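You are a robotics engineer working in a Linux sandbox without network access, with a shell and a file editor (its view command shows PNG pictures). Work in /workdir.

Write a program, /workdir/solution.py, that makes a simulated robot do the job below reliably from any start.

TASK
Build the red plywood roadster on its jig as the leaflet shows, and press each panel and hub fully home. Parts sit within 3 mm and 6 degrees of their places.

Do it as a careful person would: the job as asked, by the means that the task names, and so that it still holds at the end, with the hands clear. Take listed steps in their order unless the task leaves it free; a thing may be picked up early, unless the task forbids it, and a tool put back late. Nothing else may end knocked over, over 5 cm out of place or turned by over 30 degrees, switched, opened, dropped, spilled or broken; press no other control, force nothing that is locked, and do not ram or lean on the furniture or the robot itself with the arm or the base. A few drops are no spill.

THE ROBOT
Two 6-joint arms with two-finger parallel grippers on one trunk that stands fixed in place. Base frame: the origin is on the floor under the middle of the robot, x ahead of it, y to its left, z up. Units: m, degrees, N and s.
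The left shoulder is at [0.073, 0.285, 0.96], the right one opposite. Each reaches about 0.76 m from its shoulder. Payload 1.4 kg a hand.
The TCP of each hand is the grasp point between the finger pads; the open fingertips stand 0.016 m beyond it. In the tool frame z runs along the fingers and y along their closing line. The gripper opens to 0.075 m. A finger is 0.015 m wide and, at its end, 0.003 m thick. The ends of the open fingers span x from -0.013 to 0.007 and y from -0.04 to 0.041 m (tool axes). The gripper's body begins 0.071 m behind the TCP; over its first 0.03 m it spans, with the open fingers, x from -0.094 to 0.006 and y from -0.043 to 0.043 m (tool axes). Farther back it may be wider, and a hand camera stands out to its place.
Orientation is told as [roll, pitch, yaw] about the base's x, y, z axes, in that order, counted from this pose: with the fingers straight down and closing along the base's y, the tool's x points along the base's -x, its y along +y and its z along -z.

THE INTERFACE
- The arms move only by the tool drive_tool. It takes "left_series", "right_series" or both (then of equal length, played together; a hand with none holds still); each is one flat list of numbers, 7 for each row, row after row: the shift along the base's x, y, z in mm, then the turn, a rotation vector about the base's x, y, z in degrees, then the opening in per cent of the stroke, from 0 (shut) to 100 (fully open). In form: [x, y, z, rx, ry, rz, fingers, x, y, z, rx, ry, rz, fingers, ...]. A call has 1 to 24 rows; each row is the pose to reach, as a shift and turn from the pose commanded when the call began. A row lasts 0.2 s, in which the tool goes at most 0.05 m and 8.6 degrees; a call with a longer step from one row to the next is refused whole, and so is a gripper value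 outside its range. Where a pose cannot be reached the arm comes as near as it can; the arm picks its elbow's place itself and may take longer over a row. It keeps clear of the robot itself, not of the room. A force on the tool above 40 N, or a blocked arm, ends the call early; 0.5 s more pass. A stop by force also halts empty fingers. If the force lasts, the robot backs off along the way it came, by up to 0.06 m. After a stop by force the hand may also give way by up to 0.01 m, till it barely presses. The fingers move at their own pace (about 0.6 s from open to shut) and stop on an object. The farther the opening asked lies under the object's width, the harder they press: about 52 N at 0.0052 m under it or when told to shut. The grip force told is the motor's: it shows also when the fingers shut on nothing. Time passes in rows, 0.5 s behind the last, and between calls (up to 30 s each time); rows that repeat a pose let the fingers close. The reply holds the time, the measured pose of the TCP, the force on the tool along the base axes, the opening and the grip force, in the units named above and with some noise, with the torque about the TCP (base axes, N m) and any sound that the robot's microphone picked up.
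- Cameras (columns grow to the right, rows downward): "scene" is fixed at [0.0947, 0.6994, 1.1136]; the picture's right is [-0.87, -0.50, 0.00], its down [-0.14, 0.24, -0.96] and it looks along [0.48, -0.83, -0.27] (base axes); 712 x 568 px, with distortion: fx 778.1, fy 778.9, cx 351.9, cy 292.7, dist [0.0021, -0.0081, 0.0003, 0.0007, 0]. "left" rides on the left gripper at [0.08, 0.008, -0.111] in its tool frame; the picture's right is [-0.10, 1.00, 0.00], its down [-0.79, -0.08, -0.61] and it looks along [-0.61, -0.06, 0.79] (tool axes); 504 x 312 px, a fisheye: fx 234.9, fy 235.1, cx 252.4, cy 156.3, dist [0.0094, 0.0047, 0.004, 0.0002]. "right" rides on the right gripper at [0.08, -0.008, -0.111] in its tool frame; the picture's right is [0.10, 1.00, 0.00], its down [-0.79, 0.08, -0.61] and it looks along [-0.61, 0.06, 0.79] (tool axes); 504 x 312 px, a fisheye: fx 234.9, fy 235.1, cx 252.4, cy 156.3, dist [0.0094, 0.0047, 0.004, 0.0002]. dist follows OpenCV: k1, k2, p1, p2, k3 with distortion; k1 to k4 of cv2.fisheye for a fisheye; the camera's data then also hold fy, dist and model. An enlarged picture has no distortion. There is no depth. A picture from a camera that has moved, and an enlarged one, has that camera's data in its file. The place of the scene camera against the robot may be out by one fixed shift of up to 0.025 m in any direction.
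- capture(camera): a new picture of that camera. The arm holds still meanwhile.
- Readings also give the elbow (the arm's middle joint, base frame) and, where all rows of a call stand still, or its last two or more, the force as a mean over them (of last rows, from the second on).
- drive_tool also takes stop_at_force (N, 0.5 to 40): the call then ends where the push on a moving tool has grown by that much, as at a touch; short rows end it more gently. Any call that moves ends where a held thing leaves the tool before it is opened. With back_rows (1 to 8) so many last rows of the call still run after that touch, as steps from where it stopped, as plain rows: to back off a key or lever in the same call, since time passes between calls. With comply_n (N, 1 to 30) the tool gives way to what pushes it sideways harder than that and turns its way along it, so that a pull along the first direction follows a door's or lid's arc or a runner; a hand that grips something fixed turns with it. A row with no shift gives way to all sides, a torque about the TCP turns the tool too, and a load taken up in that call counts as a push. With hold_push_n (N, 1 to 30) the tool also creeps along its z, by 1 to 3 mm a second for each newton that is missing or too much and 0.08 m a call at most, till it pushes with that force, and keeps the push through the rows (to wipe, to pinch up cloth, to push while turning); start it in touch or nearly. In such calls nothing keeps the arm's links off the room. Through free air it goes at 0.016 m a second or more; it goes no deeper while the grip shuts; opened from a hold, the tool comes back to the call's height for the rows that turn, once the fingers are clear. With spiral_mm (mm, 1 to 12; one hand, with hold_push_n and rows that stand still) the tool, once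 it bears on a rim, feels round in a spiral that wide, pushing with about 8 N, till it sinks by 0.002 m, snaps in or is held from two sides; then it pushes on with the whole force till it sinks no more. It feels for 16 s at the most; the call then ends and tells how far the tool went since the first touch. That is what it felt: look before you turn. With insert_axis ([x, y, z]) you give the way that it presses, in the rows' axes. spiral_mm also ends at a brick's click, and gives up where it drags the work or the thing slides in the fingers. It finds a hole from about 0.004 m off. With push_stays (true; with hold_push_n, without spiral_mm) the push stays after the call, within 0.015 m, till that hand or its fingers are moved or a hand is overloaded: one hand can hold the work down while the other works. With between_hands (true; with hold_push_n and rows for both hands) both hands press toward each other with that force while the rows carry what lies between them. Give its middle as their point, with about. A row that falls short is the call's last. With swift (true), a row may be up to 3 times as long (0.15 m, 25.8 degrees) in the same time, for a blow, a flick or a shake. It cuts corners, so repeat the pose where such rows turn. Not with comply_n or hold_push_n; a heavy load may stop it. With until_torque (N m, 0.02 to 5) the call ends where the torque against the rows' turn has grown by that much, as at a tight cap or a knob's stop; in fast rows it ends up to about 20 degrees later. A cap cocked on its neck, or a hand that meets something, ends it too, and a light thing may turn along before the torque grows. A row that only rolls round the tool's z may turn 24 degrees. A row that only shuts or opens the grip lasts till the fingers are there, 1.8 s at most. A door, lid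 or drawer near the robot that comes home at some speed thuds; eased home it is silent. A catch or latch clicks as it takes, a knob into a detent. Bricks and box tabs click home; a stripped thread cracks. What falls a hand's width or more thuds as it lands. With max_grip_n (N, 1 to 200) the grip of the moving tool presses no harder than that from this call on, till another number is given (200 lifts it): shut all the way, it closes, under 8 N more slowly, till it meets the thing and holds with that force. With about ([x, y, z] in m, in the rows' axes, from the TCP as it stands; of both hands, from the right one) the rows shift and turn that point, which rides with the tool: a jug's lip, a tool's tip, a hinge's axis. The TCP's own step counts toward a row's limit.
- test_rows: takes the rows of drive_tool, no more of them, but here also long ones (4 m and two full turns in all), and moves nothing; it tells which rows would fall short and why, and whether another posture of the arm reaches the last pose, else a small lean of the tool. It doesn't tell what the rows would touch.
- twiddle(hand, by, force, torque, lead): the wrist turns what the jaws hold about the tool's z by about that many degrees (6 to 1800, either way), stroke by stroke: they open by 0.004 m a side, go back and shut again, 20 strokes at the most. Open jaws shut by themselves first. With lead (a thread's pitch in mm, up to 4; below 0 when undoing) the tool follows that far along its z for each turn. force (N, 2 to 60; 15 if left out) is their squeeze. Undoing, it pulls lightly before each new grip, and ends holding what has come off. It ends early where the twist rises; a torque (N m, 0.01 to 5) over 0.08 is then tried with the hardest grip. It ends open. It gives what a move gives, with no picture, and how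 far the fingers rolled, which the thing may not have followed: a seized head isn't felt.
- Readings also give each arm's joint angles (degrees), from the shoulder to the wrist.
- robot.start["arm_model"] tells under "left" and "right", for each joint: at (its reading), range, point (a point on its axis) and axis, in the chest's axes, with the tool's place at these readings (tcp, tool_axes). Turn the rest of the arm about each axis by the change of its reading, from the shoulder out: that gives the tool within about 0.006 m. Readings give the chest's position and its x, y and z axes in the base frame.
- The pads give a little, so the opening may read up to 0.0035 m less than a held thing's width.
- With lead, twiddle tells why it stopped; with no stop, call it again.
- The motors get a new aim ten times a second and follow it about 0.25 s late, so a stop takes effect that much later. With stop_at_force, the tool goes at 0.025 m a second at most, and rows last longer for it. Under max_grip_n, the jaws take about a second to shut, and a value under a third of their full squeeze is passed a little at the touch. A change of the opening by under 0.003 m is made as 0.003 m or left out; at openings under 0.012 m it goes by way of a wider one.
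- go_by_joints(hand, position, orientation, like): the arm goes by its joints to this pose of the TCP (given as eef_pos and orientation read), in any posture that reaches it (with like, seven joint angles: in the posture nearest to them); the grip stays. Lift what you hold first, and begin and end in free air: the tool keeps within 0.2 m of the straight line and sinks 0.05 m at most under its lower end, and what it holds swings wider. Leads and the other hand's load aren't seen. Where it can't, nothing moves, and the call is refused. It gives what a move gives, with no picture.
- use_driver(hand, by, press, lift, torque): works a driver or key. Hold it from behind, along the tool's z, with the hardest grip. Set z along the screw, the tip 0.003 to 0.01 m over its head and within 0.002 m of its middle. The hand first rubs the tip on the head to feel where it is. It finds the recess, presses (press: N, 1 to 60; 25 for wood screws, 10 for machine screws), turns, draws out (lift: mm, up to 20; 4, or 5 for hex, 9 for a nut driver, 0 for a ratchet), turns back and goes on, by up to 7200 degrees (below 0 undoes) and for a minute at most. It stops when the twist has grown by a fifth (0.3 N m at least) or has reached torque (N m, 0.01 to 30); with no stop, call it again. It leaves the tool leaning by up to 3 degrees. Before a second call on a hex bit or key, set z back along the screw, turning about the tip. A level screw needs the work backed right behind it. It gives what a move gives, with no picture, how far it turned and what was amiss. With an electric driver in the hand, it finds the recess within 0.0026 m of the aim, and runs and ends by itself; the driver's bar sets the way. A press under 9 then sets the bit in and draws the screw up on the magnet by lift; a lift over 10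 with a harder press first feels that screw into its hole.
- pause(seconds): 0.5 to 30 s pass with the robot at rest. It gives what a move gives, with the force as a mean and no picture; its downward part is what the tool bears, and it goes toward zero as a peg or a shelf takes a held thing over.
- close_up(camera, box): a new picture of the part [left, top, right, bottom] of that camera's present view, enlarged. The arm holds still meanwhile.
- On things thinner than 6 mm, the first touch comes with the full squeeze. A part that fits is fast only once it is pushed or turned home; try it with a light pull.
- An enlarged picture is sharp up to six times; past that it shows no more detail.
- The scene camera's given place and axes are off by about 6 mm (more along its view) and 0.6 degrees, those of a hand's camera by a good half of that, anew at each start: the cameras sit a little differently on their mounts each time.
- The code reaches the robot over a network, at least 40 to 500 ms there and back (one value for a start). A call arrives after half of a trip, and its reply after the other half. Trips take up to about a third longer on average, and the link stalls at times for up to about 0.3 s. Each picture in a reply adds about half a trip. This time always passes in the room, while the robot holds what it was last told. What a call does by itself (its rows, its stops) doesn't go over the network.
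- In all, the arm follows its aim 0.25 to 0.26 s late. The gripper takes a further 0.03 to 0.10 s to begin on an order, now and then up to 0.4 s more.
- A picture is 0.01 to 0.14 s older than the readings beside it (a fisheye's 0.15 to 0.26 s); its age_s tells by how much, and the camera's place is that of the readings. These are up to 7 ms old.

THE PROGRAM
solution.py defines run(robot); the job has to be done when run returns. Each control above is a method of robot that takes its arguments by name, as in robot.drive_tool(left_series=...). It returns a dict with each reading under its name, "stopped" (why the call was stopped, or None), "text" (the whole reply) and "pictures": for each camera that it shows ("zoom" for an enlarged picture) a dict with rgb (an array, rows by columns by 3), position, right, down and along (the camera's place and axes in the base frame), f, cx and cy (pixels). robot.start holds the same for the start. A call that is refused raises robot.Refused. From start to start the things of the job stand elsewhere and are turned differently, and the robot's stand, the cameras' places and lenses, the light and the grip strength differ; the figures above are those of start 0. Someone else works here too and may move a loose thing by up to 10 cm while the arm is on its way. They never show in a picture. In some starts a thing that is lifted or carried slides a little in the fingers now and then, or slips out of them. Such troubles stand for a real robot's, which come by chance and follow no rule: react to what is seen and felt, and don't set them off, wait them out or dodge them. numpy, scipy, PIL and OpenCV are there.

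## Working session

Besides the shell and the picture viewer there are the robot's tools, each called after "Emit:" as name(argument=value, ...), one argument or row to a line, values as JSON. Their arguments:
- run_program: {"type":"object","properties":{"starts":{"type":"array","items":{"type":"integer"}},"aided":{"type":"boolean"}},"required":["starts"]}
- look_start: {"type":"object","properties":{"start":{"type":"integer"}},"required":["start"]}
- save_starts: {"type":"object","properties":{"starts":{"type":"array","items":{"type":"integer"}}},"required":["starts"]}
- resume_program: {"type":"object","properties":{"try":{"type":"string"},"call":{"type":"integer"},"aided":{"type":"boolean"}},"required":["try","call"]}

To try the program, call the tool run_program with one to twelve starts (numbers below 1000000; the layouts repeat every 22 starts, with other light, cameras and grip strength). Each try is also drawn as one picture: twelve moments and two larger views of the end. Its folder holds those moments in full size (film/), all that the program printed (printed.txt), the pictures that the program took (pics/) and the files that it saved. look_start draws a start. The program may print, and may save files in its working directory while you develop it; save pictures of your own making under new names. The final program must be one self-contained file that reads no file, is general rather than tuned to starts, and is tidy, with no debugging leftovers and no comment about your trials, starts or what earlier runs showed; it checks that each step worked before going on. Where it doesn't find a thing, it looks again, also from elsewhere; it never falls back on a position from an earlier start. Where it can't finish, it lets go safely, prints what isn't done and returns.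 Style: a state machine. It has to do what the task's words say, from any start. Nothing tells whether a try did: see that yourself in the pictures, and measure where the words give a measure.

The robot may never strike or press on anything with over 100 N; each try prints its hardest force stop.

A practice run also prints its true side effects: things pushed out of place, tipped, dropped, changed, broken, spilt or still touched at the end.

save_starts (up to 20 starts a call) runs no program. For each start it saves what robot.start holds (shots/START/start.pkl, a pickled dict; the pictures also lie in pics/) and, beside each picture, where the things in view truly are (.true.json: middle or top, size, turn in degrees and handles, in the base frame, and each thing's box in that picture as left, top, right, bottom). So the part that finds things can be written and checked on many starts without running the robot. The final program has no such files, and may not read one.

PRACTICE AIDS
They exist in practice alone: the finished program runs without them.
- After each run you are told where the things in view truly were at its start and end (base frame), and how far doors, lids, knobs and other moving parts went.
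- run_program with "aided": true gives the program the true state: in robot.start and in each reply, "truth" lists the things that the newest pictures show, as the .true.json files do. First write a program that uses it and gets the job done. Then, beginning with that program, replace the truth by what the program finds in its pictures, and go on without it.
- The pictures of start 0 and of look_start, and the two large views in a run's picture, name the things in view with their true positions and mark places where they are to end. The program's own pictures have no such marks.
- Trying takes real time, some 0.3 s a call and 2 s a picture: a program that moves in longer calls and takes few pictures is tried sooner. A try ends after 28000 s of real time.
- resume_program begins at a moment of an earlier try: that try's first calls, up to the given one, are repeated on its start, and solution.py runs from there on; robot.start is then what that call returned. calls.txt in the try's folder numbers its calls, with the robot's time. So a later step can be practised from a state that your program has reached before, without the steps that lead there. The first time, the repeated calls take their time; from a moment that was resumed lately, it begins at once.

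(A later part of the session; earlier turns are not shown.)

```bash
cd /workdir && cat src/40_vision* src/45_search* src/50_world* src/55_kin*
```

```text
# ------------------------------------------------------------------------------------------------------------ vision

def tones(rgb):
    """Brightness and two colour ratios, on a scale that shade and colour cast only shift."""
    red, green, blue = np.moveaxis(np.log(np.maximum(rgb, 0) + 12.0), -1, 0)
    return np.stack([(red + green + blue) * 0.25, red - green, (blue - green) * 0.8], -1)


def agreement(seen, expected):
    """From 0 to 1: how well a change of tones across an edge agrees with the expected one."""
    seen_size, expected_size = norm(seen) + 1e-6, norm(expected) + 1e-6
    cosine = np.sum(seen * expected, -1) / (seen_size * expected_size)
    ratio = np.minimum(np.minimum(seen_size / expected_size * 1.8, expected_size / seen_size * 2.5), 1)
    return np.clip((cosine - 0.2) / 0.65, 0, 1) * ratio


class View:
    """A picture, with the camera that took it."""

    def __init__(self, picture, camera):
        self.camera = camera
        self.rgb = cv2.GaussianBlur(np.asarray(picture["rgb"], np.float32), (0, 0), 0.7)
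        self.size = np.array(self.rgb.shape[1::-1])
        self.focal = np.array([picture["f"], picture.get("fy", picture["f"])])
        self.centre = np.array([picture["cx"], picture["cy"]]) - 0.5
        self.bend = np.r_[np.asarray(picture["dist"])[::-1], 1] if picture.get("model") == "fisheye" else None

    def project(self, points):
        local = apply(inverse(self.camera.pose), points)
        if self.bend is None:
            return self.centre + self.focal * local[..., :2] / np.maximum(local[..., 2:], 1)
        angle = np.arctan2(norm(local[..., :2]), local[..., 2])[..., None]
        return self.centre + self.focal * unit(local[..., :2]) * angle * np.polyval(self.bend, angle ** 2)

    def rays(self, pixels):
        flat = (pixels - self.centre) / self.focal
        if self.bend is None:
            local = unit(np.c_[flat, np.ones(len(flat))])
        else:
            angle = radius = norm(flat)[:, None]
            for _ in range(5):
                angle = radius / np.polyval(self.bend, np.minimum(angle, 1.4) ** 2)
            local = np.c_[unit(flat) * np.sin(angle), np.cos(angle)]
        return local @ self.camera.pose[:3, :3].T

    def shows(self, pixels, margin=4):
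        inside = (pixels > margin).all(-1) & (pixels < self.size - 1 - margin).all(-1)
        return inside if self.bend is None else inside & (norm((pixels - self.centre) / self.focal) < 1.05)

    def sample(self, pixels, picture=None):
        pixels = pixels.astype(np.float32)
        return cv2.remap(self.rgb if picture is None else picture, pixels[..., 0], pixels[..., 1], cv2.INTER_LINEAR,
                         borderMode=cv2.BORDER_REPLICATE)


class Outline:
    """Points on the edges of some bodies that a view should show, with the change of tones expected across each."""

    def __init__(self, view, scene, bodies, gap=2.0, fine=False, cell=4):
        origin = view.camera.pose[:3, 3]
        kept = [body.shape.sharp | (not fine) for body in bodies]
        points = np.vstack([apply(body.pose, body.shape.points[keep]) for body, keep in zip(bodies, kept)])
        tangents = np.vstack([body.shape.tangents[keep] @ body.pose[:3, :3].T for body, keep in zip(bodies, kept)])
        owners = np.repeat(np.arange(len(bodies)), [keep.sum() for keep in kept])
        pixels = view.project(points)
        chosen = np.flatnonzero(view.shows(pixels))
        rays = points[chosen] - origin
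        chosen = chosen[cast(scene, origin, unit(rays))[0] > norm(rays) - 0.4]
        along = view.project(points[chosen] + tangents[chosen]) - pixels[chosen]
        across = unit(along)[:, ::-1] * (1, -1)
        keys = np.c_[pixels[chosen] // cell, np.round(np.arctan2(across[:, 1], across[:, 0]) % np.pi * 1.5)]
        first = np.unique(keys, axis=0, return_index=True)[1]
        chosen, across = chosen[first], across[first]

        offsets = np.array([-1.25, -0.4, 0.4, 1.25]) * gap
        probes = pixels[chosen, None] + offsets[:, None] * across[:, None]
        _, colour, normal, _ = cast(scene, origin, view.rays(probes.reshape(-1, 2)))
        tone = tones(shaded(colour, normal)).reshape(-1, 4, 3)
        step = tone[:, 2] - tone[:, 1]
        clutter = norm(tone[:, 0] - tone[:, 1]) + norm(tone[:, 3] - tone[:, 2])
        good = (norm(step) > 0.2) & (clutter < 0.5 * norm(step)) & (colour.reshape(-1, 4) != NOTHING).all(1)
        if not any(body.shape.slabs[0].face == HAND for body in bodies):
            good &= (colour.reshape(-1, 4) != HAND).all(1)
        chosen = chosen[good]

        self.view, self.gap = view, gap
        self.points, self.pixels, self.owners = points[chosen], pixels[chosen], owners[chosen]
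        self.across, self.step = across[good], step[good]
        self.weights = np.clip(norm(self.step) / 0.7, 0, 1)
        self.slopes = np.stack([view.project(self.points + axis) - self.pixels for axis in (X, Y, Z)], -1)

    def flow(self, pivot):
        """How each point moves in the picture when the bodies shift and turn about the pivot."""
        return np.concatenate([self.slopes, np.radians(np.cross((self.points - pivot)[:, None], self.slopes))], -1)

    def search(self, reach, count=4):
        """Finds the likeliest edges in the picture within reach of each point: their offsets and agreements."""
        margin = int(np.ceil(self.gap)) + 1
        steps = np.arange(-reach - margin, reach + margin + 1)
        line = self.pixels[:, None] + steps[:, None] * self.across[:, None]
        along = self.across[:, None, ::-1] * (1, -1)
        profile = sum(self.view.sample(line + side * along) for side in (-1, 0, 1)) / 3
        slope = norm(np.gradient(profile, axis=1))
        before, here, after = (slope[:, margin + k:len(steps) - margin + k] for k in (-1, 0, 1))
        tone, span = tones(profile), margin - 1
        seen = tone[:, margin + span:len(steps) - margin + span] - tone[:, margin - span:-margin - span]
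        score = agreement(seen, self.step[:, None]) * ((here >= before) & (here > after))
        score *= self.view.shows(line[:, margin:-margin], 2)
        offset = steps[margin:-margin] + np.clip(0.5 * (after - before) / (2 * here - before - after + 1e-6), -1, 1)
        best = np.argsort(-score, axis=1)[:, :count]
        self.offsets, self.scores = np.take_along_axis(offset, best, 1), np.take_along_axis(score, best, 1)
        return self

    def matches(self, tolerance):
        return (self.scores * np.exp(-0.5 * (self.offsets / tolerance) ** 2)).max(1)


def settle(outlines, pivot, doubt, done, start, widths):
    """The motion that brings outlines onto the edges found, given the doubt about a pose already moved by done."""
    rows = np.vstack([np.einsum("ni,nij->nj", outline.across, outline.flow(pivot)) for outline in outlines])
    offsets, scores, weights = (np.concatenate([getattr(outline, name) for outline in outlines])
                                for name in ("offsets", "scores", "weights"))
    prior, motion = np.linalg.inv(doubt), start
    worth = weights * min(0.3, 25 / weights.sum())
    for width in widths:
        misses = offsets - (rows @ motion)[:, None]
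        belief = scores * np.exp(-0.5 * (misses / width) ** 2)
        belief *= (worth / (belief.sum(1) + 0.15) / (0.5 * width) ** 2)[:, None]
        information = rows.T @ (rows * belief.sum(1)[:, None]) + prior
        motion = motion + np.linalg.solve(information, rows.T @ (belief * misses).sum(1) - prior @ (motion + done))
    misses = offsets - (rows @ motion)[:, None]
    quality = np.average((scores * np.exp(-0.5 * (misses / 1.2) ** 2)).max(1), weights=weights)
    return motion, quality, np.linalg.inv(information)


def first_guesses(outline, pivot, doubt, count):
    """Motions under which a whole outline lies on like edges of the picture, searched as wide as the doubt goes."""
    view, chosen = outline.view, np.random.default_rng(0).permutation(len(outline.pixels))[:260]
    flow, across, weights = outline.flow(pivot)[chosen], outline.across[chosen], outline.weights[chosen]
    mean = flow.mean(0)
    scatter = mean @ doubt @ mean.T
    gain = doubt @ mean.T @ np.linalg.inv(scatter)
    rest = doubt - gain @ mean @ doubt
    draws = np.random.default_rng(1).multivariate_normal(np.zeros(6), rest, 16, check_valid="ignore")
    strain = np.sqrt(np.mean(np.einsum("nij,kj->kni", flow, draws) ** 2))
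    reach = 2.6 * np.sqrt(np.diag(scatter)) + 2
    stride = max(1.5, reach.max() / 18)
    draws = np.vstack([np.zeros(6), draws[:int(np.clip(8 * (strain / stride - 0.5), 0, 16))]])
    grid = np.stack(np.meshgrid(*[np.arange(-r, r + stride, stride) for r in reach]), -1).reshape(-1, 2)
    distance = np.einsum("ni,ij,nj->n", grid, np.linalg.inv(scatter + np.eye(2)), grid)
    grid, distance = grid[distance < 9], distance[distance < 9]
    tone, span = tones(cv2.GaussianBlur(view.rgb, (0, 0), 0.45 * stride)), max(1.5, 0.9 * stride)
    found = []
    for draw in draws:
        pixels = (outline.pixels[chosen] + flow @ draw)[:, None] + grid
        seen = view.sample(pixels + span * across[:, None], tone) - view.sample(pixels - span * across[:, None], tone)
        score = weights @ agreement(seen, outline.step[chosen, None]) / weights.sum() - 0.004 * distance
        for _ in range(3):
            best = score.argmax()
            found.append((score[best], draw + gain @ grid[best]))
            score[norm(grid - grid[best]) < 2.5 * stride] = -1
    found.sort(key=lambda guess: -guess[0])
    return [motion for _, motion in found[:count]], stride


class Fit:
    """How well bodies matched a picture, on how much edge, and the doubt that is left."""

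    def __init__(self, quality=0.0, support=0.0, doubt=None):
        self.quality, self.support, self.doubt, self.surprise = quality, support, doubt, 0.0


def align(views, scene, bodies, move, pivot, doubt, guesses=3):
    """Matches bodies to views. move(pose) is to displace the bodies against the cameras by that pose."""

    def outlines(reach, fine):
        found = [Outline(view, scene, bodies, 1.5 if view.bend is not None else 2.0, fine) for view in views]
        return [outline.search(reach) for outline in found if len(outline.pixels) > 5]

    def refine(done, reach, widths, fine):
        found = outlines(reach, fine)
        if not found:
            return done, Fit()
        motion, quality, left = settle(found, pivot, doubt, done, np.zeros(6), widths)
        move(twist(motion, pivot))
        return done + motion, Fit(quality, sum(outline.weights.sum() for outline in found), left)

    found = outlines(2, False)
    if not found:
        return Fit()
    starts, stride = first_guesses(max(found, key=lambda outline: len(outline.pixels)), pivot, doubt, guesses)
    width = max(2.5, 1.3 * stride)
    trials = []
    for start in starts:
        move(twist(start, pivot))
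        done, fit = refine(start, int(2.5 * width), np.geomspace(width, 1.2, 14), False)
        move(inverse(twist(done - start, pivot) @ twist(start, pivot)))
        trials.append((fit.quality - 0.004 * done @ np.linalg.solve(doubt, done), done))
        if fit.quality > 0.72:
            break
    done = max(trials, key=lambda trial: trial[0])[1]
    move(twist(done, pivot))
    done, fit = refine(done, 6, np.geomspace(2.5, 1.0, 10), False)
    done, fit = refine(done, 3, np.geomspace(1.3, 0.8, 6), all(view.bend is None for view in views))
    fit.surprise = done @ np.linalg.solve(doubt, done)
    return fit


# ------------------------------------------------------------------------------------------------------------ search

CELL, REGION = 3.0, (270, 840, -620, 620)


def colour_map(view, scene, height):
    """A map of the level at a height over the bare table, seen from above: which surface each cell looks like."""
    xs, ys = np.arange(REGION[0], REGION[1], CELL), np.arange(REGION[2], REGION[3], CELL)
    points = np.stack(np.meshgrid(xs, ys, [height], indexing="ij"), -1)[:, :, 0]
    pixels = view.project(points)
    origin = view.camera.pose[:3, 3]
    shown = view.shows(pixels)
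    shown[shown] = cast(scene, origin, unit(points[shown] - origin))[1] == TABLE
    tone = tones(view.sample(pixels))
    nominal = tones(COLOURS)
    tone -= np.median(tone[shown & (tone[..., 1] < -0.3)], 0) * (1, 0, 0) - nominal[TABLE] * (1, 0, 0)
    kinds = np.array([TABLE, PALE, BEECH, BURNT, RED, BLACK, WHITE])
    nearest = kinds[norm((tone[:, :, None] - nominal[kinds]) * (0.7, 1, 1)).argmin(-1)]
    nearest[tone[..., 1] < -0.35] = TABLE
    cloth = cv2.erode((view.shows(pixels) & (tone[..., 1] < -0.35)).astype(np.uint8), np.ones((3, 3)))
    top = cv2.fillConvexPoly(np.zeros_like(cloth), cv2.convexHull(cv2.findNonZero(cloth)), 1) > 0
    return np.where(shown & top, nearest, NOTHING)


def places(colours, size, inside, outside, count):
    """The likeliest poses on the table of a rectangle, by the worth of each colour inside it and round it."""
    worth = np.zeros((2, len(COLOURS)), np.float32)
    for row, values in zip(worth, (inside, outside)):
        row[list(values)] = list(values.values())
    layers = np.dstack([worth[0][colours], worth[1][colours]])
    side = int(np.hypot(*colours.shape))
    inner = tuple(int(length / CELL) | 1 for length in size[::-1])
    outer = tuple(length + 8 for length in inner)
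    found = []
    for yaw in range(0, 180, 6):
        matrix = cv2.getRotationMatrix2D((colours.shape[1] / 2, colours.shape[0] / 2), -yaw, 1)
        matrix[:, 2] += (side - colours.shape[1]) / 2, (side - colours.shape[0]) / 2
        turned = cv2.warpAffine(layers, matrix, (side, side))
        within, around = cv2.blur(turned, inner), cv2.blur(turned[..., 1], outer)
        share = np.prod(inner) / np.prod(outer)
        score = within[..., 0] + 0.6 * (around - share * within[..., 1]) / (1 - share)
        for _ in range(count):
            _, best, _, spot = cv2.minMaxLoc(score)
            column, row = cv2.invertAffineTransform(matrix) @ (*spot, 1)
            found.append((best, REGION[0] + row * CELL, REGION[2] + column * CELL, yaw))
            cv2.circle(score, spot, min(inner), -9, -1)
    chosen = []
    for score, x, y, yaw in sorted(found, reverse=True):
        if score > 0.3 and all(np.hypot(x - other[0], y - other[1]) > 0.6 * min(size) for other in chosen):
            chosen.append((x, y, yaw))
    return [shift(x, y, TABLE_HEIGHT) @ turn(yaw * Z) for x, y, yaw in chosen[:count]]


class Look:
    """What a thing looks like from above: a rectangle at a height, and the worth of each colour in and round it."""

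    def __init__(self, size, height, base, support, inside, outside):
        self.size, self.height, self.base, self.support = size, TABLE_HEIGHT + height, base, support
        self.inside, self.outside = {TABLE: -1, **inside}, {TABLE: 1, **outside}


LOOKS = {
    "chassis": Look((236, 72), FLOOR_HEIGHT, FLOOR_HEIGHT, 120, {PALE: 1, WHITE: 0.6, BEECH: 0.3, BURNT: 0.3},
                    {PALE: -1, WHITE: -1, BEECH: 0.3, BURNT: 0.3}),
    "wheel rack": Look((112, 220), 16, 0, 150, {BEECH: 1, BURNT: 0.9, PALE: 0.5, BLACK: 0.9}, {BEECH: -0.5}),
    "panel rack": Look((104, 210), 18, 0, 200, {BEECH: 1, BURNT: 0.9, PALE: 0.6, RED: 0.5, BLACK: 0.5}, {BEECH: -0.5}),
    "side rack": Look((70, 260), 18, 0, 150, {RED: 1.6, BEECH: 0.7, BURNT: 0.6, PALE: 0.3},
                      {BEECH: -0.5, RED: -0.5, WHITE: -0.3}),
    "engine cover": Look((89, 56), 20, STAND_HEIGHT + 3, 45, {RED: 1, WHITE: 1, PALE: 0.5, BURNT: 0.2},
                         {RED: -1, WHITE: -1, BEECH: -0.5}),
    "rear deck": Look((80, 56), 20, STAND_HEIGHT + 3, 45, {RED: 1, BLACK: 0.6, BURNT: 0.4},
                      {RED: -1, WHITE: -1, BEECH: -0.5}),
}
# ------------------------------------------------------------------------------------------------------------- world

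class World:
    """The bodies known so far, with one covariance over the errors of their poses, each in the body's own frame."""

    def __init__(self):
        self.bodies, self.covariance = [], np.zeros((0, 0))
        self.table = self.add(Body("table", SHAPES["table"]))

    @property
    def scene(self):
        return [body for body in self.bodies if body.shape is not None]

    def add(self, body, shifts=0, turns=0):
        self.bodies.append(body)
        self.covariance = np.pad(self.covariance, (0, 6))
        self.blur(body, shifts, turns)
        return body

    def remove(self, body):
        for child in self.carried(body):
            self.remove(child)
        self.covariance = np.delete(np.delete(self.covariance, self.rows(body), 0), self.rows(body), 1)
        self.bodies.remove(body)

    def carried(self, carrier):
        return [body for body in self.bodies if body.carrier is carrier]

    def rows(self, body):
        start = 6 * self.bodies.index(body)
        return slice(start, start + 6)

    def blur(self, body, shifts, turns, keep=1.0):
        """Adds doubt about a body's pose along and about its own axes, keeping a share of what was known."""
        rows = self.rows(body)
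        self.covariance[rows] *= keep
        self.covariance[:, rows] *= keep
        self.covariance[rows, rows] += spread(shifts, turns)

    def shake(self, body, about, shifts, turns):
        """Adds doubt about a body's pose along and about the axes of another pose."""
        link = np.linalg.inv(body.effect(about[:3, 3]))
        self.covariance[self.rows(body), self.rows(body)] += link @ spread(shifts, turns, about) @ link.T

    def loosen(self, body, shifts, turns, keep):
        """Lets a body that wanders round its carrier forget part of where it was."""
        body.local = moved(np.eye(4), keep * difference(body.local, np.eye(4)))
        self.blur(body, shifts * np.sqrt(1 - keep ** 2), turns * np.sqrt(1 - keep ** 2), keep)

    def put(self, body, carrier, pose, shifts=0.05, turns=0.05):
        body.carrier = carrier
        body.pose = pose
        self.blur(body, shifts, turns, keep=0)

    def effect(self, body, pivot):
        """How the errors of a body and its carriers move the body, as a motion about the pivot."""
        matrix = np.zeros((6, len(self.covariance)))
        while body is not None:
            matrix[:, self.rows(body)] = body.effect(pivot)
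            body = body.carrier
        return matrix

    def doubt(self, body, against, pivot):
        link = self.effect(body, pivot) - self.effect(against, pivot)
        return link @ self.covariance @ link.T + spread(0.05, 0.02), link

    def match(self, views, anchor, bodies=None):
        """Matches a body, or some that it carries, to views from one camera. Nothing is changed yet."""
        bodies, camera = bodies or [anchor], views[0].camera
        local, pivot = anchor.local, np.mean([body.middle for body in bodies], 0)

        def move(pose):
            anchor.pose = pose @ anchor.pose

        fit = align(views, self.scene, bodies, move, pivot, self.doubt(anchor, camera, pivot)[0])
        fit.anchor, fit.camera, fit.pivot, fit.seen = anchor, camera, pivot, inverse(camera.pose) @ anchor.pose
        anchor.local = local
        return fit

    def accept(self, fit):
        """Shares out what a match has shown among all the poses that were in doubt."""
        doubt, link = self.doubt(fit.anchor, fit.camera, fit.pivot)
        gain = self.covariance @ link.T @ np.linalg.inv(doubt)
        about = shift(fit.pivot)
        for _ in range(3):
            motion = difference(fit.camera.pose @ fit.seen @ inverse(fit.anchor.pose) @ about, about)
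            for body, error in zip(self.bodies, (gain @ motion).reshape(-1, 6)):
                if error.any():
                    body.correct(error)
        self.covariance -= gain @ (doubt - fit.doubt) @ gain.T
        self.covariance = (self.covariance + self.covariance.T) / 2
# -------------------------------------------------------------------------------------------------------- kinematics

SIDES = {"left": 1, "right": -1}
LOWEST, HIGHEST = np.array([-148, -88, 2, -88, 2, -118.0]), np.array([173, 118, 175, 88, 178, 118.0])
SHOULDER, UPPER_ARM, FOREARM, WRIST, TOOL = np.array([60, 300, 960.0]), 264, (245, 0, 60), 74, (166.3, 0, -44)
STRAIGHT = np.degrees(np.arctan2(FOREARM[2], FOREARM[0]))
FLANGE = frame(-Z, Y, TOOL)
DOWN = frame(-X, Y)


def links(side, joints):
    """The poses of an arm's six joints, and of its TCP."""
    swing = shift(SHOULDER * (1, side, 1)) @ turn(-side * joints[0] * Z)
    shoulder = swing @ shift(20, 0, 0) @ turn(joints[1] * Y)
    elbow = shoulder @ shift(0, 0, UPPER_ARM) @ turn((joints[2] - 90) * Y)
    pitch = elbow @ shift(FOREARM) @ turn(joints[3] * Y)
    yaw = pitch @ shift(WRIST, 0, 0) @ turn(side * (joints[4] - 90) * Z)
    roll = yaw @ turn(-side * joints[5] * X)
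    return np.array([swing, shoulder, elbow, pitch, yaw, roll, roll @ FLANGE])


def forward(side, joints):
    return links(side, joints)[-1]


def jacobian(side, joints, point):
    """The shift of a point that rides with the tool, and its turn, for one degree of each joint."""
    poses = links(side, joints)[:6]
    axes = poses[np.arange(6), :3, [2, 1, 1, 1, 2, 0]] * np.array([-side, 1, 1, 1, side, -side])[:, None]
    return np.c_[np.radians(np.cross(axes, point - poses[:, :3, 3])), axes].T


def backward(side, poses):
    """The joints for one pose or many, NaN where the arm is too short."""
    across, along, position = poses[..., :3, 0], poses[..., :3, 2], poses[..., :3, 3]
    x, y, z = np.moveaxis(position - TOOL[0] * along + TOOL[2] * across - SHOULDER * (1, side, 1), -1, 0)
    swing = np.arctan2(y, x)
    out = np.stack([np.cos(swing), np.sin(swing), 0 * swing], -1)
    aside = np.cross(Z, out)
    yaw = np.arcsin(np.clip(np.sum(along * aside, -1), -1, 1))
    pitch = (np.arctan2(-along[..., 2], np.sum(along * out, -1)) + np.pi / 2) % (2 * np.pi) - np.pi / 2
    radius, height = np.hypot(x, y) - 20 - WRIST * np.cos(pitch), z + WRIST * np.sin(pitch)
    length = norm(FOREARM)
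    cosine = (radius ** 2 + height ** 2 - UPPER_ARM ** 2 - length ** 2) / (2 * UPPER_ARM * length)
    bend = np.arccos(np.where(np.abs(cosine) < 1, cosine, np.nan))
    lean = np.arctan2(radius, height) - np.arctan2(length * np.sin(bend), UPPER_ARM + length * cosine)
    up = out * np.sin(pitch)[..., None] + Z * np.cos(pitch)[..., None]
    roll = np.arctan2(np.sum(poses[..., :3, 1] * up, -1), -np.sum(across * up, -1))
    joints = np.stack([-side * swing, lean, bend, pitch - lean - bend, side * yaw, -side * roll], -1)
    return np.degrees(joints) + (0, 0, STRAIGHT, 90 - STRAIGHT, 90, 0)


def slack(joints):
    """How many degrees the joints are from a limit, a stretched elbow or a folded wrist."""
    margins = np.minimum(joints - LOWEST, HIGHEST - joints) - (0, 0, STRAIGHT + 4, 0, 10, 0)
    return np.nan_to_num(margins.min(-1), nan=-99)


class Linkage(Body):
    """The end of an arm on its stand. Its errors are the offsets of the six joints from their readings."""

    def __init__(self, side, stand, joints, reading):
        super().__init__("linkage", None, carrier=stand)
        self.side, self.offsets = side, np.zeros(6)
        self.read(joints, reading)

    def at(self, joints):
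        return forward(self.side, joints + self.offsets)

    def read(self, joints, reading):
        self.joints, self.reading = joints, reading
        self.local = self.at(joints) @ inverse(forward(self.side, joints)) @ reading

    def effect(self, pivot):
        stand = self.carrier.pose
        rates = jacobian(self.side, self.joints + self.offsets, apply(inverse(stand), pivot))
        return np.kron(np.eye(2), stand[:3, :3]) @ rates

    def correct(self, error):
        self.offsets = self.offsets + error
        self.read(self.joints, self.reading)
```

```bash
cd /workdir && cat src/60_arm* src/70_planner*
```

```text
# --------------------------------------------------------------------------------------------------------------- arm

STROKE, ROW_SHIFT, ROW_TURN, ROWS = 75.0, 48.0, 8.3, 24
STIFFNESS = np.radians([80, 80, 80, 10, 10, 10]) * 1000
PULSE_GAIN = np.array([0.9, 1.0, 1.0, 0.7, 0.7, 0.7])
PULSE_NOISE = np.array([0.08, 0.14, 0.14, 0.11, 0.11, 0.11])
PLAY, PINCH = (1.2, 0.25), (1, 0, 11)


class Trouble(Exception):
    """A step did not work out."""


def camera_pose(picture):
    down = unit(np.asarray(picture["down"], float))
    return frame(unit(np.cross(down, picture["along"])), down, np.asarray(picture["position"]) * 1000)


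class Eye:
    """A camera."""

    def __init__(self, rig, name, camera):
        self.rig, self.name, self.camera = rig, name, camera
        self.lens = View(rig.robot.start["pictures"][name], camera)

    def picture(self, points):
        """A new picture: the whole of it, or enlarged round some points."""
        if points is None:
            return self.rig.call("capture", camera=self.name)["pictures"][self.name]
        pixels, shape = np.clip(self.lens.project(points), 0, self.lens.size), np.array([1, 0.8 if self.name == "scene" else 1])
        half = shape * np.clip((np.ptp(pixels, axis=0) / shape).max() / 2 + 10, self.lens.size[0] / 12, self.lens.size[0] / 3.8)
        middle = np.clip((pixels.min(0) + pixels.max(0)) / 2, half, self.lens.size - half)
        box = np.round(np.r_[middle - half, middle + half]).astype(int).tolist()
        return self.rig.call("close_up", camera=self.name, box=box)["pictures"]["zoom"]

    def view(self, points=None):
        return View(self.picture(points), self.camera)


class Hand:
    """The solid parts of a gripper and its camera, riding on a frame."""

    def __init__(self, tool, side):
        self.tool = tool
        self.fingers = [Body(name, SHAPES[name], carrier=tool) for name in ("finger", "thumb")]
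        self.bodies = self.fingers + [Body("palm", SHAPES["palm"], carrier=tool),
                                      Body("mount", SHAPES["mount"], shift(0, 8 * side, 0), tool)]

    def spread(self, opening):
        for finger, sign in zip(self.fingers, (1, -1)):
            finger.local = shift(0, sign * opening / 2, 0)

    def at(self, pose, opening):
        self.tool.pose = pose
        self.spread(opening)
        return self.bodies


class Arm(Eye):
    """One arm, steered joint by joint. A joint stays behind its aim by a lag, and starts only beyond a threshold."""

    def __init__(self, rig, name):
        self.world, self.name, self.side, start = rig.world, name, SIDES[name], rig.robot.start
        self.joints = self.aim = np.delete(start[name + "_joint angles"], 2)
        self.stand = self.world.add(Body("stand", None))
        self.world.shake(self.stand, shift(SHOULDER * (1, self.side, 1)), (5, 3, 2), 0.5)
        self.linkage = self.world.add(Linkage(self.side, self.stand, self.joints, self.read_pose(start)),
                                      (1.0, 1.0, 1.0), (1.6, 1.6, 1.6))
        self.play = self.world.add(Body("play", None, carrier=self.linkage), *PLAY)
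        seat = shift(1, 0, -0.3) @ turn((0.35 * self.side, 0.78, 0))
        self.tool = self.world.add(Body("tool", None, seat, self.play), 0.6, 0.2)
        self.mount = inverse(self.linkage.reading) @ camera_pose(start["pictures"][name])
        super().__init__(rig, name, self.world.add(Body("camera", None, inverse(seat) @ self.mount, self.tool), 3, 0.4))
        self.jaws = self.world.add(Body("jaws", None, carrier=self.tool))
        self.hand, self.ghost = Hand(self.jaws, self.side), Hand(Body("ghost", None), self.side)
        self.limbs = [Body(name, SHAPES[name]) for name in ("forearm", "wrist")]
        for body in self.hand.bodies + self.limbs:
            self.world.add(body)
        self.lags = np.array([[0.35, 1.5, 0.8, 1.3, 0.8, 0.8], [0.35, 1.5, 1.3, 1.3, 0.8, 0.8]])
        self.thresholds = self.lags + 0.1
        self.opening, self.in_step = STROKE, False
        self.read(start)

    def read_pose(self, reply):
        pose = shift(np.asarray(reply[self.name + "_eef_pos"]) * 1000)
        pose[:3, :3] = Rotation.from_euler("xyz", reply[self.name + "_orientation"], degrees=True).as_matrix()
        return pose @ DOWN

    def read(self, reply):
        joints = np.delete(reply[self.name + "_joint angles"], 2)
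        travel = norm(joints - self.joints)
        if travel > 0.15:
            self.world.loosen(self.play, *PLAY, 0.95 * np.exp(-travel / 30))
        self.joints = joints
        self.linkage.read(joints, self.read_pose(reply))
        self.force = np.asarray(reply.get(self.name + "_mean force", reply[self.name + "_force"]), float)
        self.width = reply[self.name + "_grip_width"] * 1000
        self.hand.spread(self.width)
        for limb, pose in zip(self.limbs, links(self.side, joints + self.linkage.offsets)[2:]):
            limb.local = pose

    @property
    def load(self):
        return [body for body in self.world.carried(self.tool) if body.shape is not None]

    def joints_for(self, pose, body=None):
        """The joints that bring the tool, or a body that it carries, to a pose."""
        end = inverse(self.stand.pose) @ pose @ inverse((body or self.tool).pose) @ self.linkage.pose
        return backward(self.side, end) - self.linkage.offsets

    def tool_at(self, joints):
        return self.stand.pose @ self.linkage.at(joints) @ self.play.local @ self.tool.local

    def leaning(self, joints, senses):
        """The aim that keeps joints moving each in its sense, or at rest where the sense is 0."""
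        return joints + (self.lags[0] * (senses + 1) + self.lags[1] * (senses - 1)) / 2

    def send(self, aims, **options):
        """Plays aims, one a row, with more rows between those that lie far apart."""
        dense = []
        for start, end in zip([self.aim] + list(aims), aims):
            step = difference(forward(self.side, end), forward(self.side, start))
            count = int(1.1 * max(norm(step[:3]) / ROW_SHIFT, norm(step[3:]) / ROW_TURN)) + 1
            dense += list(np.linspace(start, end, count + 1)[1:])
        for first in range(0, len(dense), ROWS):
            origin, batch = forward(self.side, self.aim), dense[first:first + ROWS]
            rows = [np.r_[difference(forward(self.side, aim), origin), 100 * self.opening / STROKE] for aim in batch]
            reply = self.rig.call("drive_tool", **{self.name + "_series": np.ravel(rows).tolist()}, **options)
            self.aim = batch[-1]
            if reply["stopped"] or "out of reach" in reply["text"]:
                self.aim, self.in_step = self.joints, False
                raise Trouble(f"the {self.name} arm stopped: {reply['stopped'] or reply['text'].splitlines()[0]}")

    def synchronise(self):
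        """Makes the aim known again, at the start and after a call that was cut short."""
        pose = forward(self.side, self.joints)
        angles = Rotation.from_matrix((pose @ DOWN)[:3, :3]).as_euler("xyz", degrees=True)
        self.aim = self.joints
        self.rig.call("go_by_joints", hand=self.name, position=(pose[:3, 3] / 1000).tolist(),
                      orientation=angles.tolist(), like=np.insert(self.joints, 2, 0).tolist())
        self.in_step = True

    def grip(self, opening):
        self.opening = float(np.clip(opening, 0, STROKE))
        self.send([self.aim] * 4)

    def glide(self, path):
        """Follows a path of joints, one a row, leading each joint by its lag."""
        path = np.vstack([self.joints, path])
        moving = np.ptp(path, axis=0) > 0.25
        path = np.where(moving, path, self.joints)
        senses = np.clip(np.diff(path, axis=0) / 0.02, -1, 1)
        aims = [self.leaning(path[0], 0.8 * senses[0])] + list(self.leaning(path[1:], senses))
        self.send(aims + [aims[-1]] * 3 + [self.leaning(path[-1], 0)] * 2)
        learnt = np.flatnonzero((np.abs(senses[-1]) == 1) & (np.ptp(path, axis=0) > 1))
        rows = (senses[-1, learnt] < 0).astype(int)
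        missing = ((path[-1] - self.joints) * senses[-1])[learnt]
        self.lags[rows, learnt] = np.clip(self.lags[rows, learnt] + 0.5 * np.clip(missing, -0.6, 0.6), -0.5, 3)

    def path(self, poses, body):
        """The joints that take the tool, or a body that it carries, through some poses."""
        path = self.joints_for(np.array([(body or self.tool).pose, *poses]), body)
        if slack(path[1:]).min() < -3:
            raise Trouble(f"the {self.name} arm cannot reach that far")
        return path[1:] - path[0] + self.joints

    def move(self, goal, body=None, speed=60):
        """Takes the tool, or a body that it carries, along a straight line to a pose."""
        self.glide(self.path(line((body or self.tool).pose, goal, speed), body))

    def bearing(self, poses, force, body):
        """The aims that follow poses while the fingertips push with a force."""
        path, rates = self.path(poses, body), self.linkage.effect(apply(self.tool.pose, PINCH))
        onward = np.linalg.solve(rates, np.r_[unit(force), 0, 0, 0])
        senses = np.clip((np.diff(np.vstack([path[:1], path]), axis=0) + 0.2 * onward) / 0.01, -1, 1)
        return list(self.leaning(path, senses) + np.degrees(force @ rates[:3]) / STIFFNESS)

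    def relax(self):
        """Takes the load off the joints where they stand."""
        for _ in range(2):
            self.send(np.linspace(self.aim, self.leaning(self.joints, 0), 3)[[1, 2, 2]])

    def nudge(self, steps):
        """Moves some joints a little, by a short pulse beyond their thresholds."""
        start, senses, columns = self.joints, np.sign(steps), np.arange(6)
        rows, rest = (senses < 0).astype(int), self.leaning(start + steps, 0)
        pulse = np.where(senses, start + senses * self.thresholds[rows, columns] + steps / PULSE_GAIN, rest)
        self.send([pulse, pulse, rest, rest])
        missing = (start + steps - self.joints) * senses
        missing += 0.08 * (np.abs(self.joints - start) < 0.05) * np.abs(senses)
        self.thresholds[rows, columns] = np.clip(self.thresholds[rows, columns] + 0.5 * missing, 0, self.lags.max(0) + 1)

    def servo(self, goal, tolerance, body=None, tries=8):
        """Nudges as few joints as will do till a pose is met within a tolerance, which is given as a covariance.
        Tells how many nudges it made."""
        body, scale = body or self.tool, np.linalg.cholesky(np.linalg.inv(tolerance)).T
        for attempt in range(tries + 1):
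            error = scale @ difference(goal, body.pose)
            if norm(error) < 1 or attempt == tries:
                return attempt
            effects, options = scale @ self.linkage.effect(body.pose[:3, 3]), []
            for chosen in map(np.array, itertools.product((False, True), repeat=6)):
                if chosen.any():
                    matrix, steps = effects[:, chosen], np.zeros(6)
                    steps[chosen] = np.linalg.solve(matrix.T @ matrix + 0.02 * np.eye(chosen.sum()), matrix.T @ error)
                    noise = np.sum((matrix * (PULSE_NOISE + 0.1 * np.abs(steps))[chosen]) ** 2)
                    options.append((norm(error - effects @ steps) ** 2 + 0.25 * np.log1p(2 * noise), steps))
            steps = min(options, key=lambda option: option[0])[1]
            if np.abs(steps).max() > 1.5:
                self.glide(np.linspace(self.joints, self.joints + steps, 2 + int(np.abs(steps).max() / 2))[1:])
            else:
                self.nudge(steps)

    def view(self, points=None):
        picture = self.picture(points)
        self.world.loosen(self.play, *PLAY, 0.99)
        self.linkage.read(self.joints, camera_pose(picture) @ inverse(self.mount))
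        return View(picture, self.camera)


class Rig:
    """The robot with its two arms."""

    def __init__(self, robot, world):
        self.robot, self.world, self.snapped = robot, world, False
        self.arms = [Arm(self, name) for name in SIDES]
        camera = Body("camera", None, camera_pose(robot.start["pictures"]["scene"]))
        self.overseer = Eye(self, "scene", world.add(camera, 14, 0.6))

    def other(self, arm):
        return self.arms[arm is self.arms[0]]

    def call(self, control, **arguments):
        try:
            reply = getattr(self.robot, control)(**arguments)
        except self.robot.Refused as refusal:
            raise Trouble(f"{control} was refused: {refusal}") from None
        self.snapped |= "snap" in reply["text"]
        if "time" in reply:
            for arm in self.arms:
                arm.read(reply)
        return reply
# ----------------------------------------------------------------------------------------------------------- planner

FINGERTIP = 16.0


class Place:
    """Where a part belongs on the car. It goes in along way, and at each gate, so many mm from home, has to find a
    slot by moving along an axis. It may be let go at loose mm."""

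    def __init__(self, name, kind, position, way, gates, loose, flips=(), spins=1):
        self.name, self.kind, self.way, self.gates, self.entry, self.loose = name, kind, way, gates, gates[0][0], loose
        self.poses = [shift(*position) @ turn(180 * flip) @ turn(360 * k / spins * Y)
                      for flip in (0 * Z, *flips) for k in range(spins)]


def leaflet():
    """The places in the order of the leaflet's steps; within a step, the tail's come first."""
    corners = [(f"{end} {hand}", x, side) for end, x in zip(("rear", "front"), AXLES[::-1])
               for hand, side in SIDES.items()]
    crossing = [(36, Y), (14, X), (5, X)]
    return ([Place(f"{hand} side", "side", (0, side * TRACK, 0), -Z, [(20, Y), (11, X)], 2)
             for hand, side in SIDES.items()]
            + [Place("rear wall", "wall", (REAR_WALL_X, 0, 0), -Z, crossing, 2, [Z]),
               Place("front wall", "wall", (FRONT_WALL_X, 0, 0), -Z, crossing, 2, [Z]),
               Place("tailboard", "tailboard", (TAILBOARD_X, 0, 0), -Z, crossing, 2),
               Place("radiator", "radiator", (RADIATOR_X, 0, 0), -Z, crossing, 2),
               Place("rear deck", "rear deck", (76, 0, 47), -Z, [(8, X)], 1),
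               Place("engine cover", "engine cover", (-69.5, 0, 47), -Z, [(8, X)], 1),
               Place("windscreen", "windscreen", (WINDSCREEN_X, 0, 0), -Z, [(40, Y), (18, X), (5, X)], 2)]
            + [Place(f"{name} wheel", "wheel", (x, side * 47.2, AXLE_HEIGHT), -side * Y, [(15.3, X)], 2, [Z], 36)
               for name, x, side in corners]
            + [Place(f"{name} hub", "hub", (x, side * 53.4, AXLE_HEIGHT), -side * Y, [(9.1, X)], 6.2, [Z], 2)
               for name, x, side in corners])


class Grasp:
    """A pose of the tool in a part's frame, with the part's width there and the opening to come at it with.
    Where the part turns as the fingers shut, the tool comes at it in another pose."""

    def __init__(self, pose, width, play, cost, approach=None):
        self.pose, self.width, self.opening, self.cost = pose, width, min(width + 2 * play, STROKE), cost
        self.approach = pose if approach is None else approach


def grasps(spot, axis, width, depth, play, cost=0.0, about=-Z, angles=range(-70, 71, 5)):
    """The grasps that close along an axis on a spot, with the fingertips by a depth beyond it."""
    for angle, sign in itertools.product(angles, (1, -1)):
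        along = apply(turn(angle * axis), about)
        pose = frame(np.cross(sign * axis, along), sign * axis, spot) @ shift(-1, 0, depth - FINGERTIP)
        yield Grasp(pose, width, play, cost)


def rim_grasps(radius, depth, slants):
    for angle in range(0, 360, 30):
        out = apply(turn(angle * Y), Z)
        for slant in slants:
            yield from grasps(radius * out, Y, 6, depth, 6, abs(slant) / 60, -out, [slant])


def panel_grasps(tab):
    return [*grasps((0, 0, 48.5), Y, 2 * tab, 3, 6), *grasps((0, 0, 43), X, 6, 5, 6, 1.0, angles=range(-60, 61, 15))]


def side_grasps():
    found = [grasp for x, z in ((-85, 26), (-54, 26), (-25, 26), (0, 24), (61, 26), (88, 26))
             for grasp in grasps((x, 0, z), Y, 6, 6, 6, abs(x) / 40, angles=range(-60, 61, 10))]
    for first, second in itertools.pairwise(STATIONS):
        middle = (first + second) / 2
        found += grasps((middle, 0, 30), X, second - first - 6.4, 5, 1.6, 1.5 + abs(middle) / 40)
    return found


def cover_grasps(middle, end):
    square = [*grasps((middle, 0, 0), Y, 56, 4, 6), *grasps((middle, 0, 0), Y, 56, 4, 6, about=Z)]
    askew = [Grasp(grasp.pose, 56, 10, 2 + abs(skew) / 8, turn(skew * Z) @ grasp.pose)
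             for grasp in square[:len(square) // 2] for skew in (-32, -24, -16, -8, 8, 16, 24, 32)]
    return [*square, *askew, *grasps((end, 0, 0), Z, 6, 5, 6, 1.0, -np.sign(end) * X, range(-60, 61, 20))]


def hub_touches():
    """Poses in which the two fingertips bear on a face of a hub, on both sides of its hole."""
    for angle, face, lean in itertools.product(range(0, 360, 10), (1, -1), range(15, 61, 5)):
        axis = apply(turn(angle * Y), X)
        along = np.cross(Y, axis) * face * np.cos(np.radians(lean)) - Y * face * np.sin(np.radians(lean))
        pose = frame(np.cross(axis, along), axis, 3 * face * Y) @ shift(-5.5, 0, -FINGERTIP)
        yield Grasp(pose, 15, 0, abs(lean - 35) / 30)


HUB_TOUCHES = list(hub_touches())
GRASPS = {
    "side": side_grasps(),
    "wall": panel_grasps(15),
    "radiator": panel_grasps(10),
    "tailboard": panel_grasps(6),
    "windscreen": [*grasps((0, 0, 73), Y, 67.5, 3, 6), *grasps((0, 0, 80), X, 6, 4, 6, 0.5, angles=range(-60, 61, 15))],
    "engine cover": cover_grasps(2, -38),
    "rear deck": cover_grasps(-1, 33),
    "wheel": list(rim_grasps(21, 5, range(-55, 56, 5))),
    "hub": list(rim_grasps(9.5, 3.5, range(-60, 61, 5))),
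}


def posture_cost(joints, tools):
    """How awkward postures are: near a limit, with the wrist folded or with the fingers far from upright."""
    margin = slack(joints)
    tilt = np.degrees(np.arccos(np.clip(-tools[..., 2, 2], -1, 1)))
    cost = 25 / np.maximum(margin + 2, 1) + ((joints[..., 4] - 90) / 45) ** 2 + (tilt / 50) ** 2
    return np.where(margin > 1, cost, np.inf)


class Hold:
    """An arm's grasp on a part at a pose."""

    def __init__(self, arm, grasp, pose, cost):
        self.arm, self.grasp, self.pose, self.cost = arm, grasp, pose, cost


class Site:
    """Where a part is to be held: at any of some poses, with room for the hand at some offsets from there.
    The fingers come open to take it, or else hold it and are to let go with some play."""

    def __init__(self, poses, offsets, obstacles, play=None):
        self.poses, self.offsets, self.obstacles, self.play = np.array(poses), offsets, obstacles, play
        self.gaps = {}

    def tool(self, grasp):
        return grasp.approach if self.play is None else grasp.pose

    def costs(self, arm, choices):
        tools = self.poses @ np.array([self.tool(grasp) for grasp in choices])[:, None]
        return np.max([posture_cost(backward(arm.side, shift(offset) @ tools), tools) for offset in self.offsets], 0)

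    def crowding(self, arm, grasp, pose):
        tool = pose @ self.tool(grasp)
        key = arm.name, np.round(tool + 0.0123, 1).tobytes()
        if key not in self.gaps:
            gap, opening = 6.0, grasp.opening if self.play is None else grasp.width + 2 * self.play
            for offset in self.offsets:
                gap = clearance(arm.ghost.at(shift(offset) @ tool, opening), self.obstacles, gap)
            self.gaps[key] = gap
        return 4 / (self.gaps[key] + 0.7) if self.gaps[key] > 0.3 else np.inf

    def holds(self, arm, choices, count, source=None):
        """The best holds here; given a source with one pose, only with grasps that also serve there."""
        costs = self.costs(arm, choices) + [[grasp.cost] for grasp in choices]
        costs = costs + source.costs(arm, choices) if source else costs
        found, tried, taken = [], len(self.gaps), set()
        for index in np.argsort(costs, axis=None)[:np.isfinite(costs).sum()]:
            row, column = divmod(index, len(self.poses))
            if len(self.gaps) > tried + 300 or len(found) >= count and costs[row, column] > found[count - 1].cost - 0.6:
                break
            grasp, pose = choices[row], self.poses[column]
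            if row in taken:
                continue
            cost = costs[row, column] + (source.crowding(arm, grasp, source.poses[0]) if source else 0)
            cost += self.crowding(arm, grasp, pose) if np.isfinite(cost) else 0
            if np.isfinite(cost):
                taken.add(row)
                found = sorted(found + [Hold(arm, grasp, pose, cost)], key=lambda hold: hold.cost)
        return found[:count]


def meeting_poses():
    turns = Rotation.random(3000, random_state=0).as_matrix()
    spots = np.array(list(itertools.product((390, 440, 490), (-60, 0, 60), (910, 950))), float)
    poses = np.tile(np.eye(4), (len(turns), 1, 1))
    poses[:, :3, :3], poses[:, :3, 3] = turns, spots[np.arange(len(poses)) % len(spots)]
    return poses


MEETING_POSES, HANDOVER_COST, BACK_OFF = meeting_poses(), 3.0, 50.0


def meeting(part, given, taken, obstacles):
    """The best hold in the air for one arm to take a part from the other, if the two grasps leave each other room."""
    pair, gap = (given, taken), 20.0
    for backs in ((0, 0), (0, 20), (20, 0), (0, BACK_OFF), (BACK_OFF, 0)):
        gap = clearance(*[hold.arm.ghost.at(hold.grasp.pose @ shift(0, 0, -back), hold.grasp.opening)
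                          for hold, back in zip(pair, backs)], gap)
    if gap < 6:
        return None
    poses = MEETING_POSES @ shift(-(given.grasp.pose[:3, 3] + taken.grasp.pose[:3, 3]) / 2)
    costs = 40 / gap + sum(Site(poses, [0 * Z], []).costs(hold.arm, [hold.grasp])[0] for hold in pair)
    for index in np.argsort(costs)[:min(12, np.isfinite(costs).sum())]:
        bones, bodies, free = [], [Body(part.name, part.shape, poses[index])], True
        for hold in pair:
            tool = poses[index] @ hold.grasp.pose
            free &= slack(backward(hold.arm.side, tool @ shift(0, 0, -BACK_OFF))) > 5
            joints = links(hold.arm.side, backward(hold.arm.side, tool))[2:5, :3, 3]
            bones.append(np.vstack([np.linspace(a, b, 8) for a, b in itertools.pairwise(joints)]))
            bodies += hold.arm.ghost.at(tool, hold.grasp.opening)
        if free and norm(bones[0][:, None] - bones[1]).min() > 130 and clearance(bodies, obstacles, 30) >= 30:
            return Hold(taken.arm, taken.grasp, poses[index], costs[index] + HANDOVER_COST)
    return None


def route_cost(route):
    return sum(hold.cost for hold in route) if route and all(route) else np.inf


def handovers(part, starts, ends, obstacles, limit=40):
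    """Routes from some holds to others of the other arm, over a meeting in the air."""

    def promise(pair):
        first, second = (apply(hold.grasp.pose, (-30, 0, -60)) for hold in pair)
        return pair[0].cost + pair[1].cost + ((max(norm(first - second), 1) - 170) / 45) ** 2

    pairs = sorted(itertools.product(starts, ends), key=promise)
    routes = [[start, meeting(part, start, end, obstacles), end] for start, end in pairs[:limit]]
    return sorted(filter(all, routes), key=route_cost)


def best_route(rig, part, source, target, held=None):
    """The holds by which a part gets from its source, or from a present hold, to its target."""
    choices, routes = GRASPS[part.name], []
    for arm in [held.arm] if held else rig.arms:
        for end in target.holds(arm, [held.grasp] if held else choices, 1, source):
            routes.append([held or Hold(arm, end.grasp, part.pose, 0), end])
    for steps, bar in ((1, 11), (2, 30)):
        if min(map(route_cost, routes), default=np.inf) < bar:
            break
        for arm in [held.arm] if held else rig.arms:
            starts, other = [held] if held else source.holds(arm, choices, 8), rig.other(arm)
            ends = target.holds(other if steps == 1 else arm, choices, 60) if starts else []
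            if steps == 1:
                routes += handovers(part, starts, ends, target.obstacles)[:1]
            elif ends:
                middles = [Hold(other, grasp, None, grasp.cost) for grasp in choices[::max(1, len(choices) // 150) | 1]]
                for first in handovers(part, starts, middles, target.obstacles)[:5]:
                    for second in handovers(part, first[2:], ends, target.obstacles, 15)[:1]:
                        routes.append(first[:2] + second[1:])
    return min(routes, key=route_cost, default=None)
```

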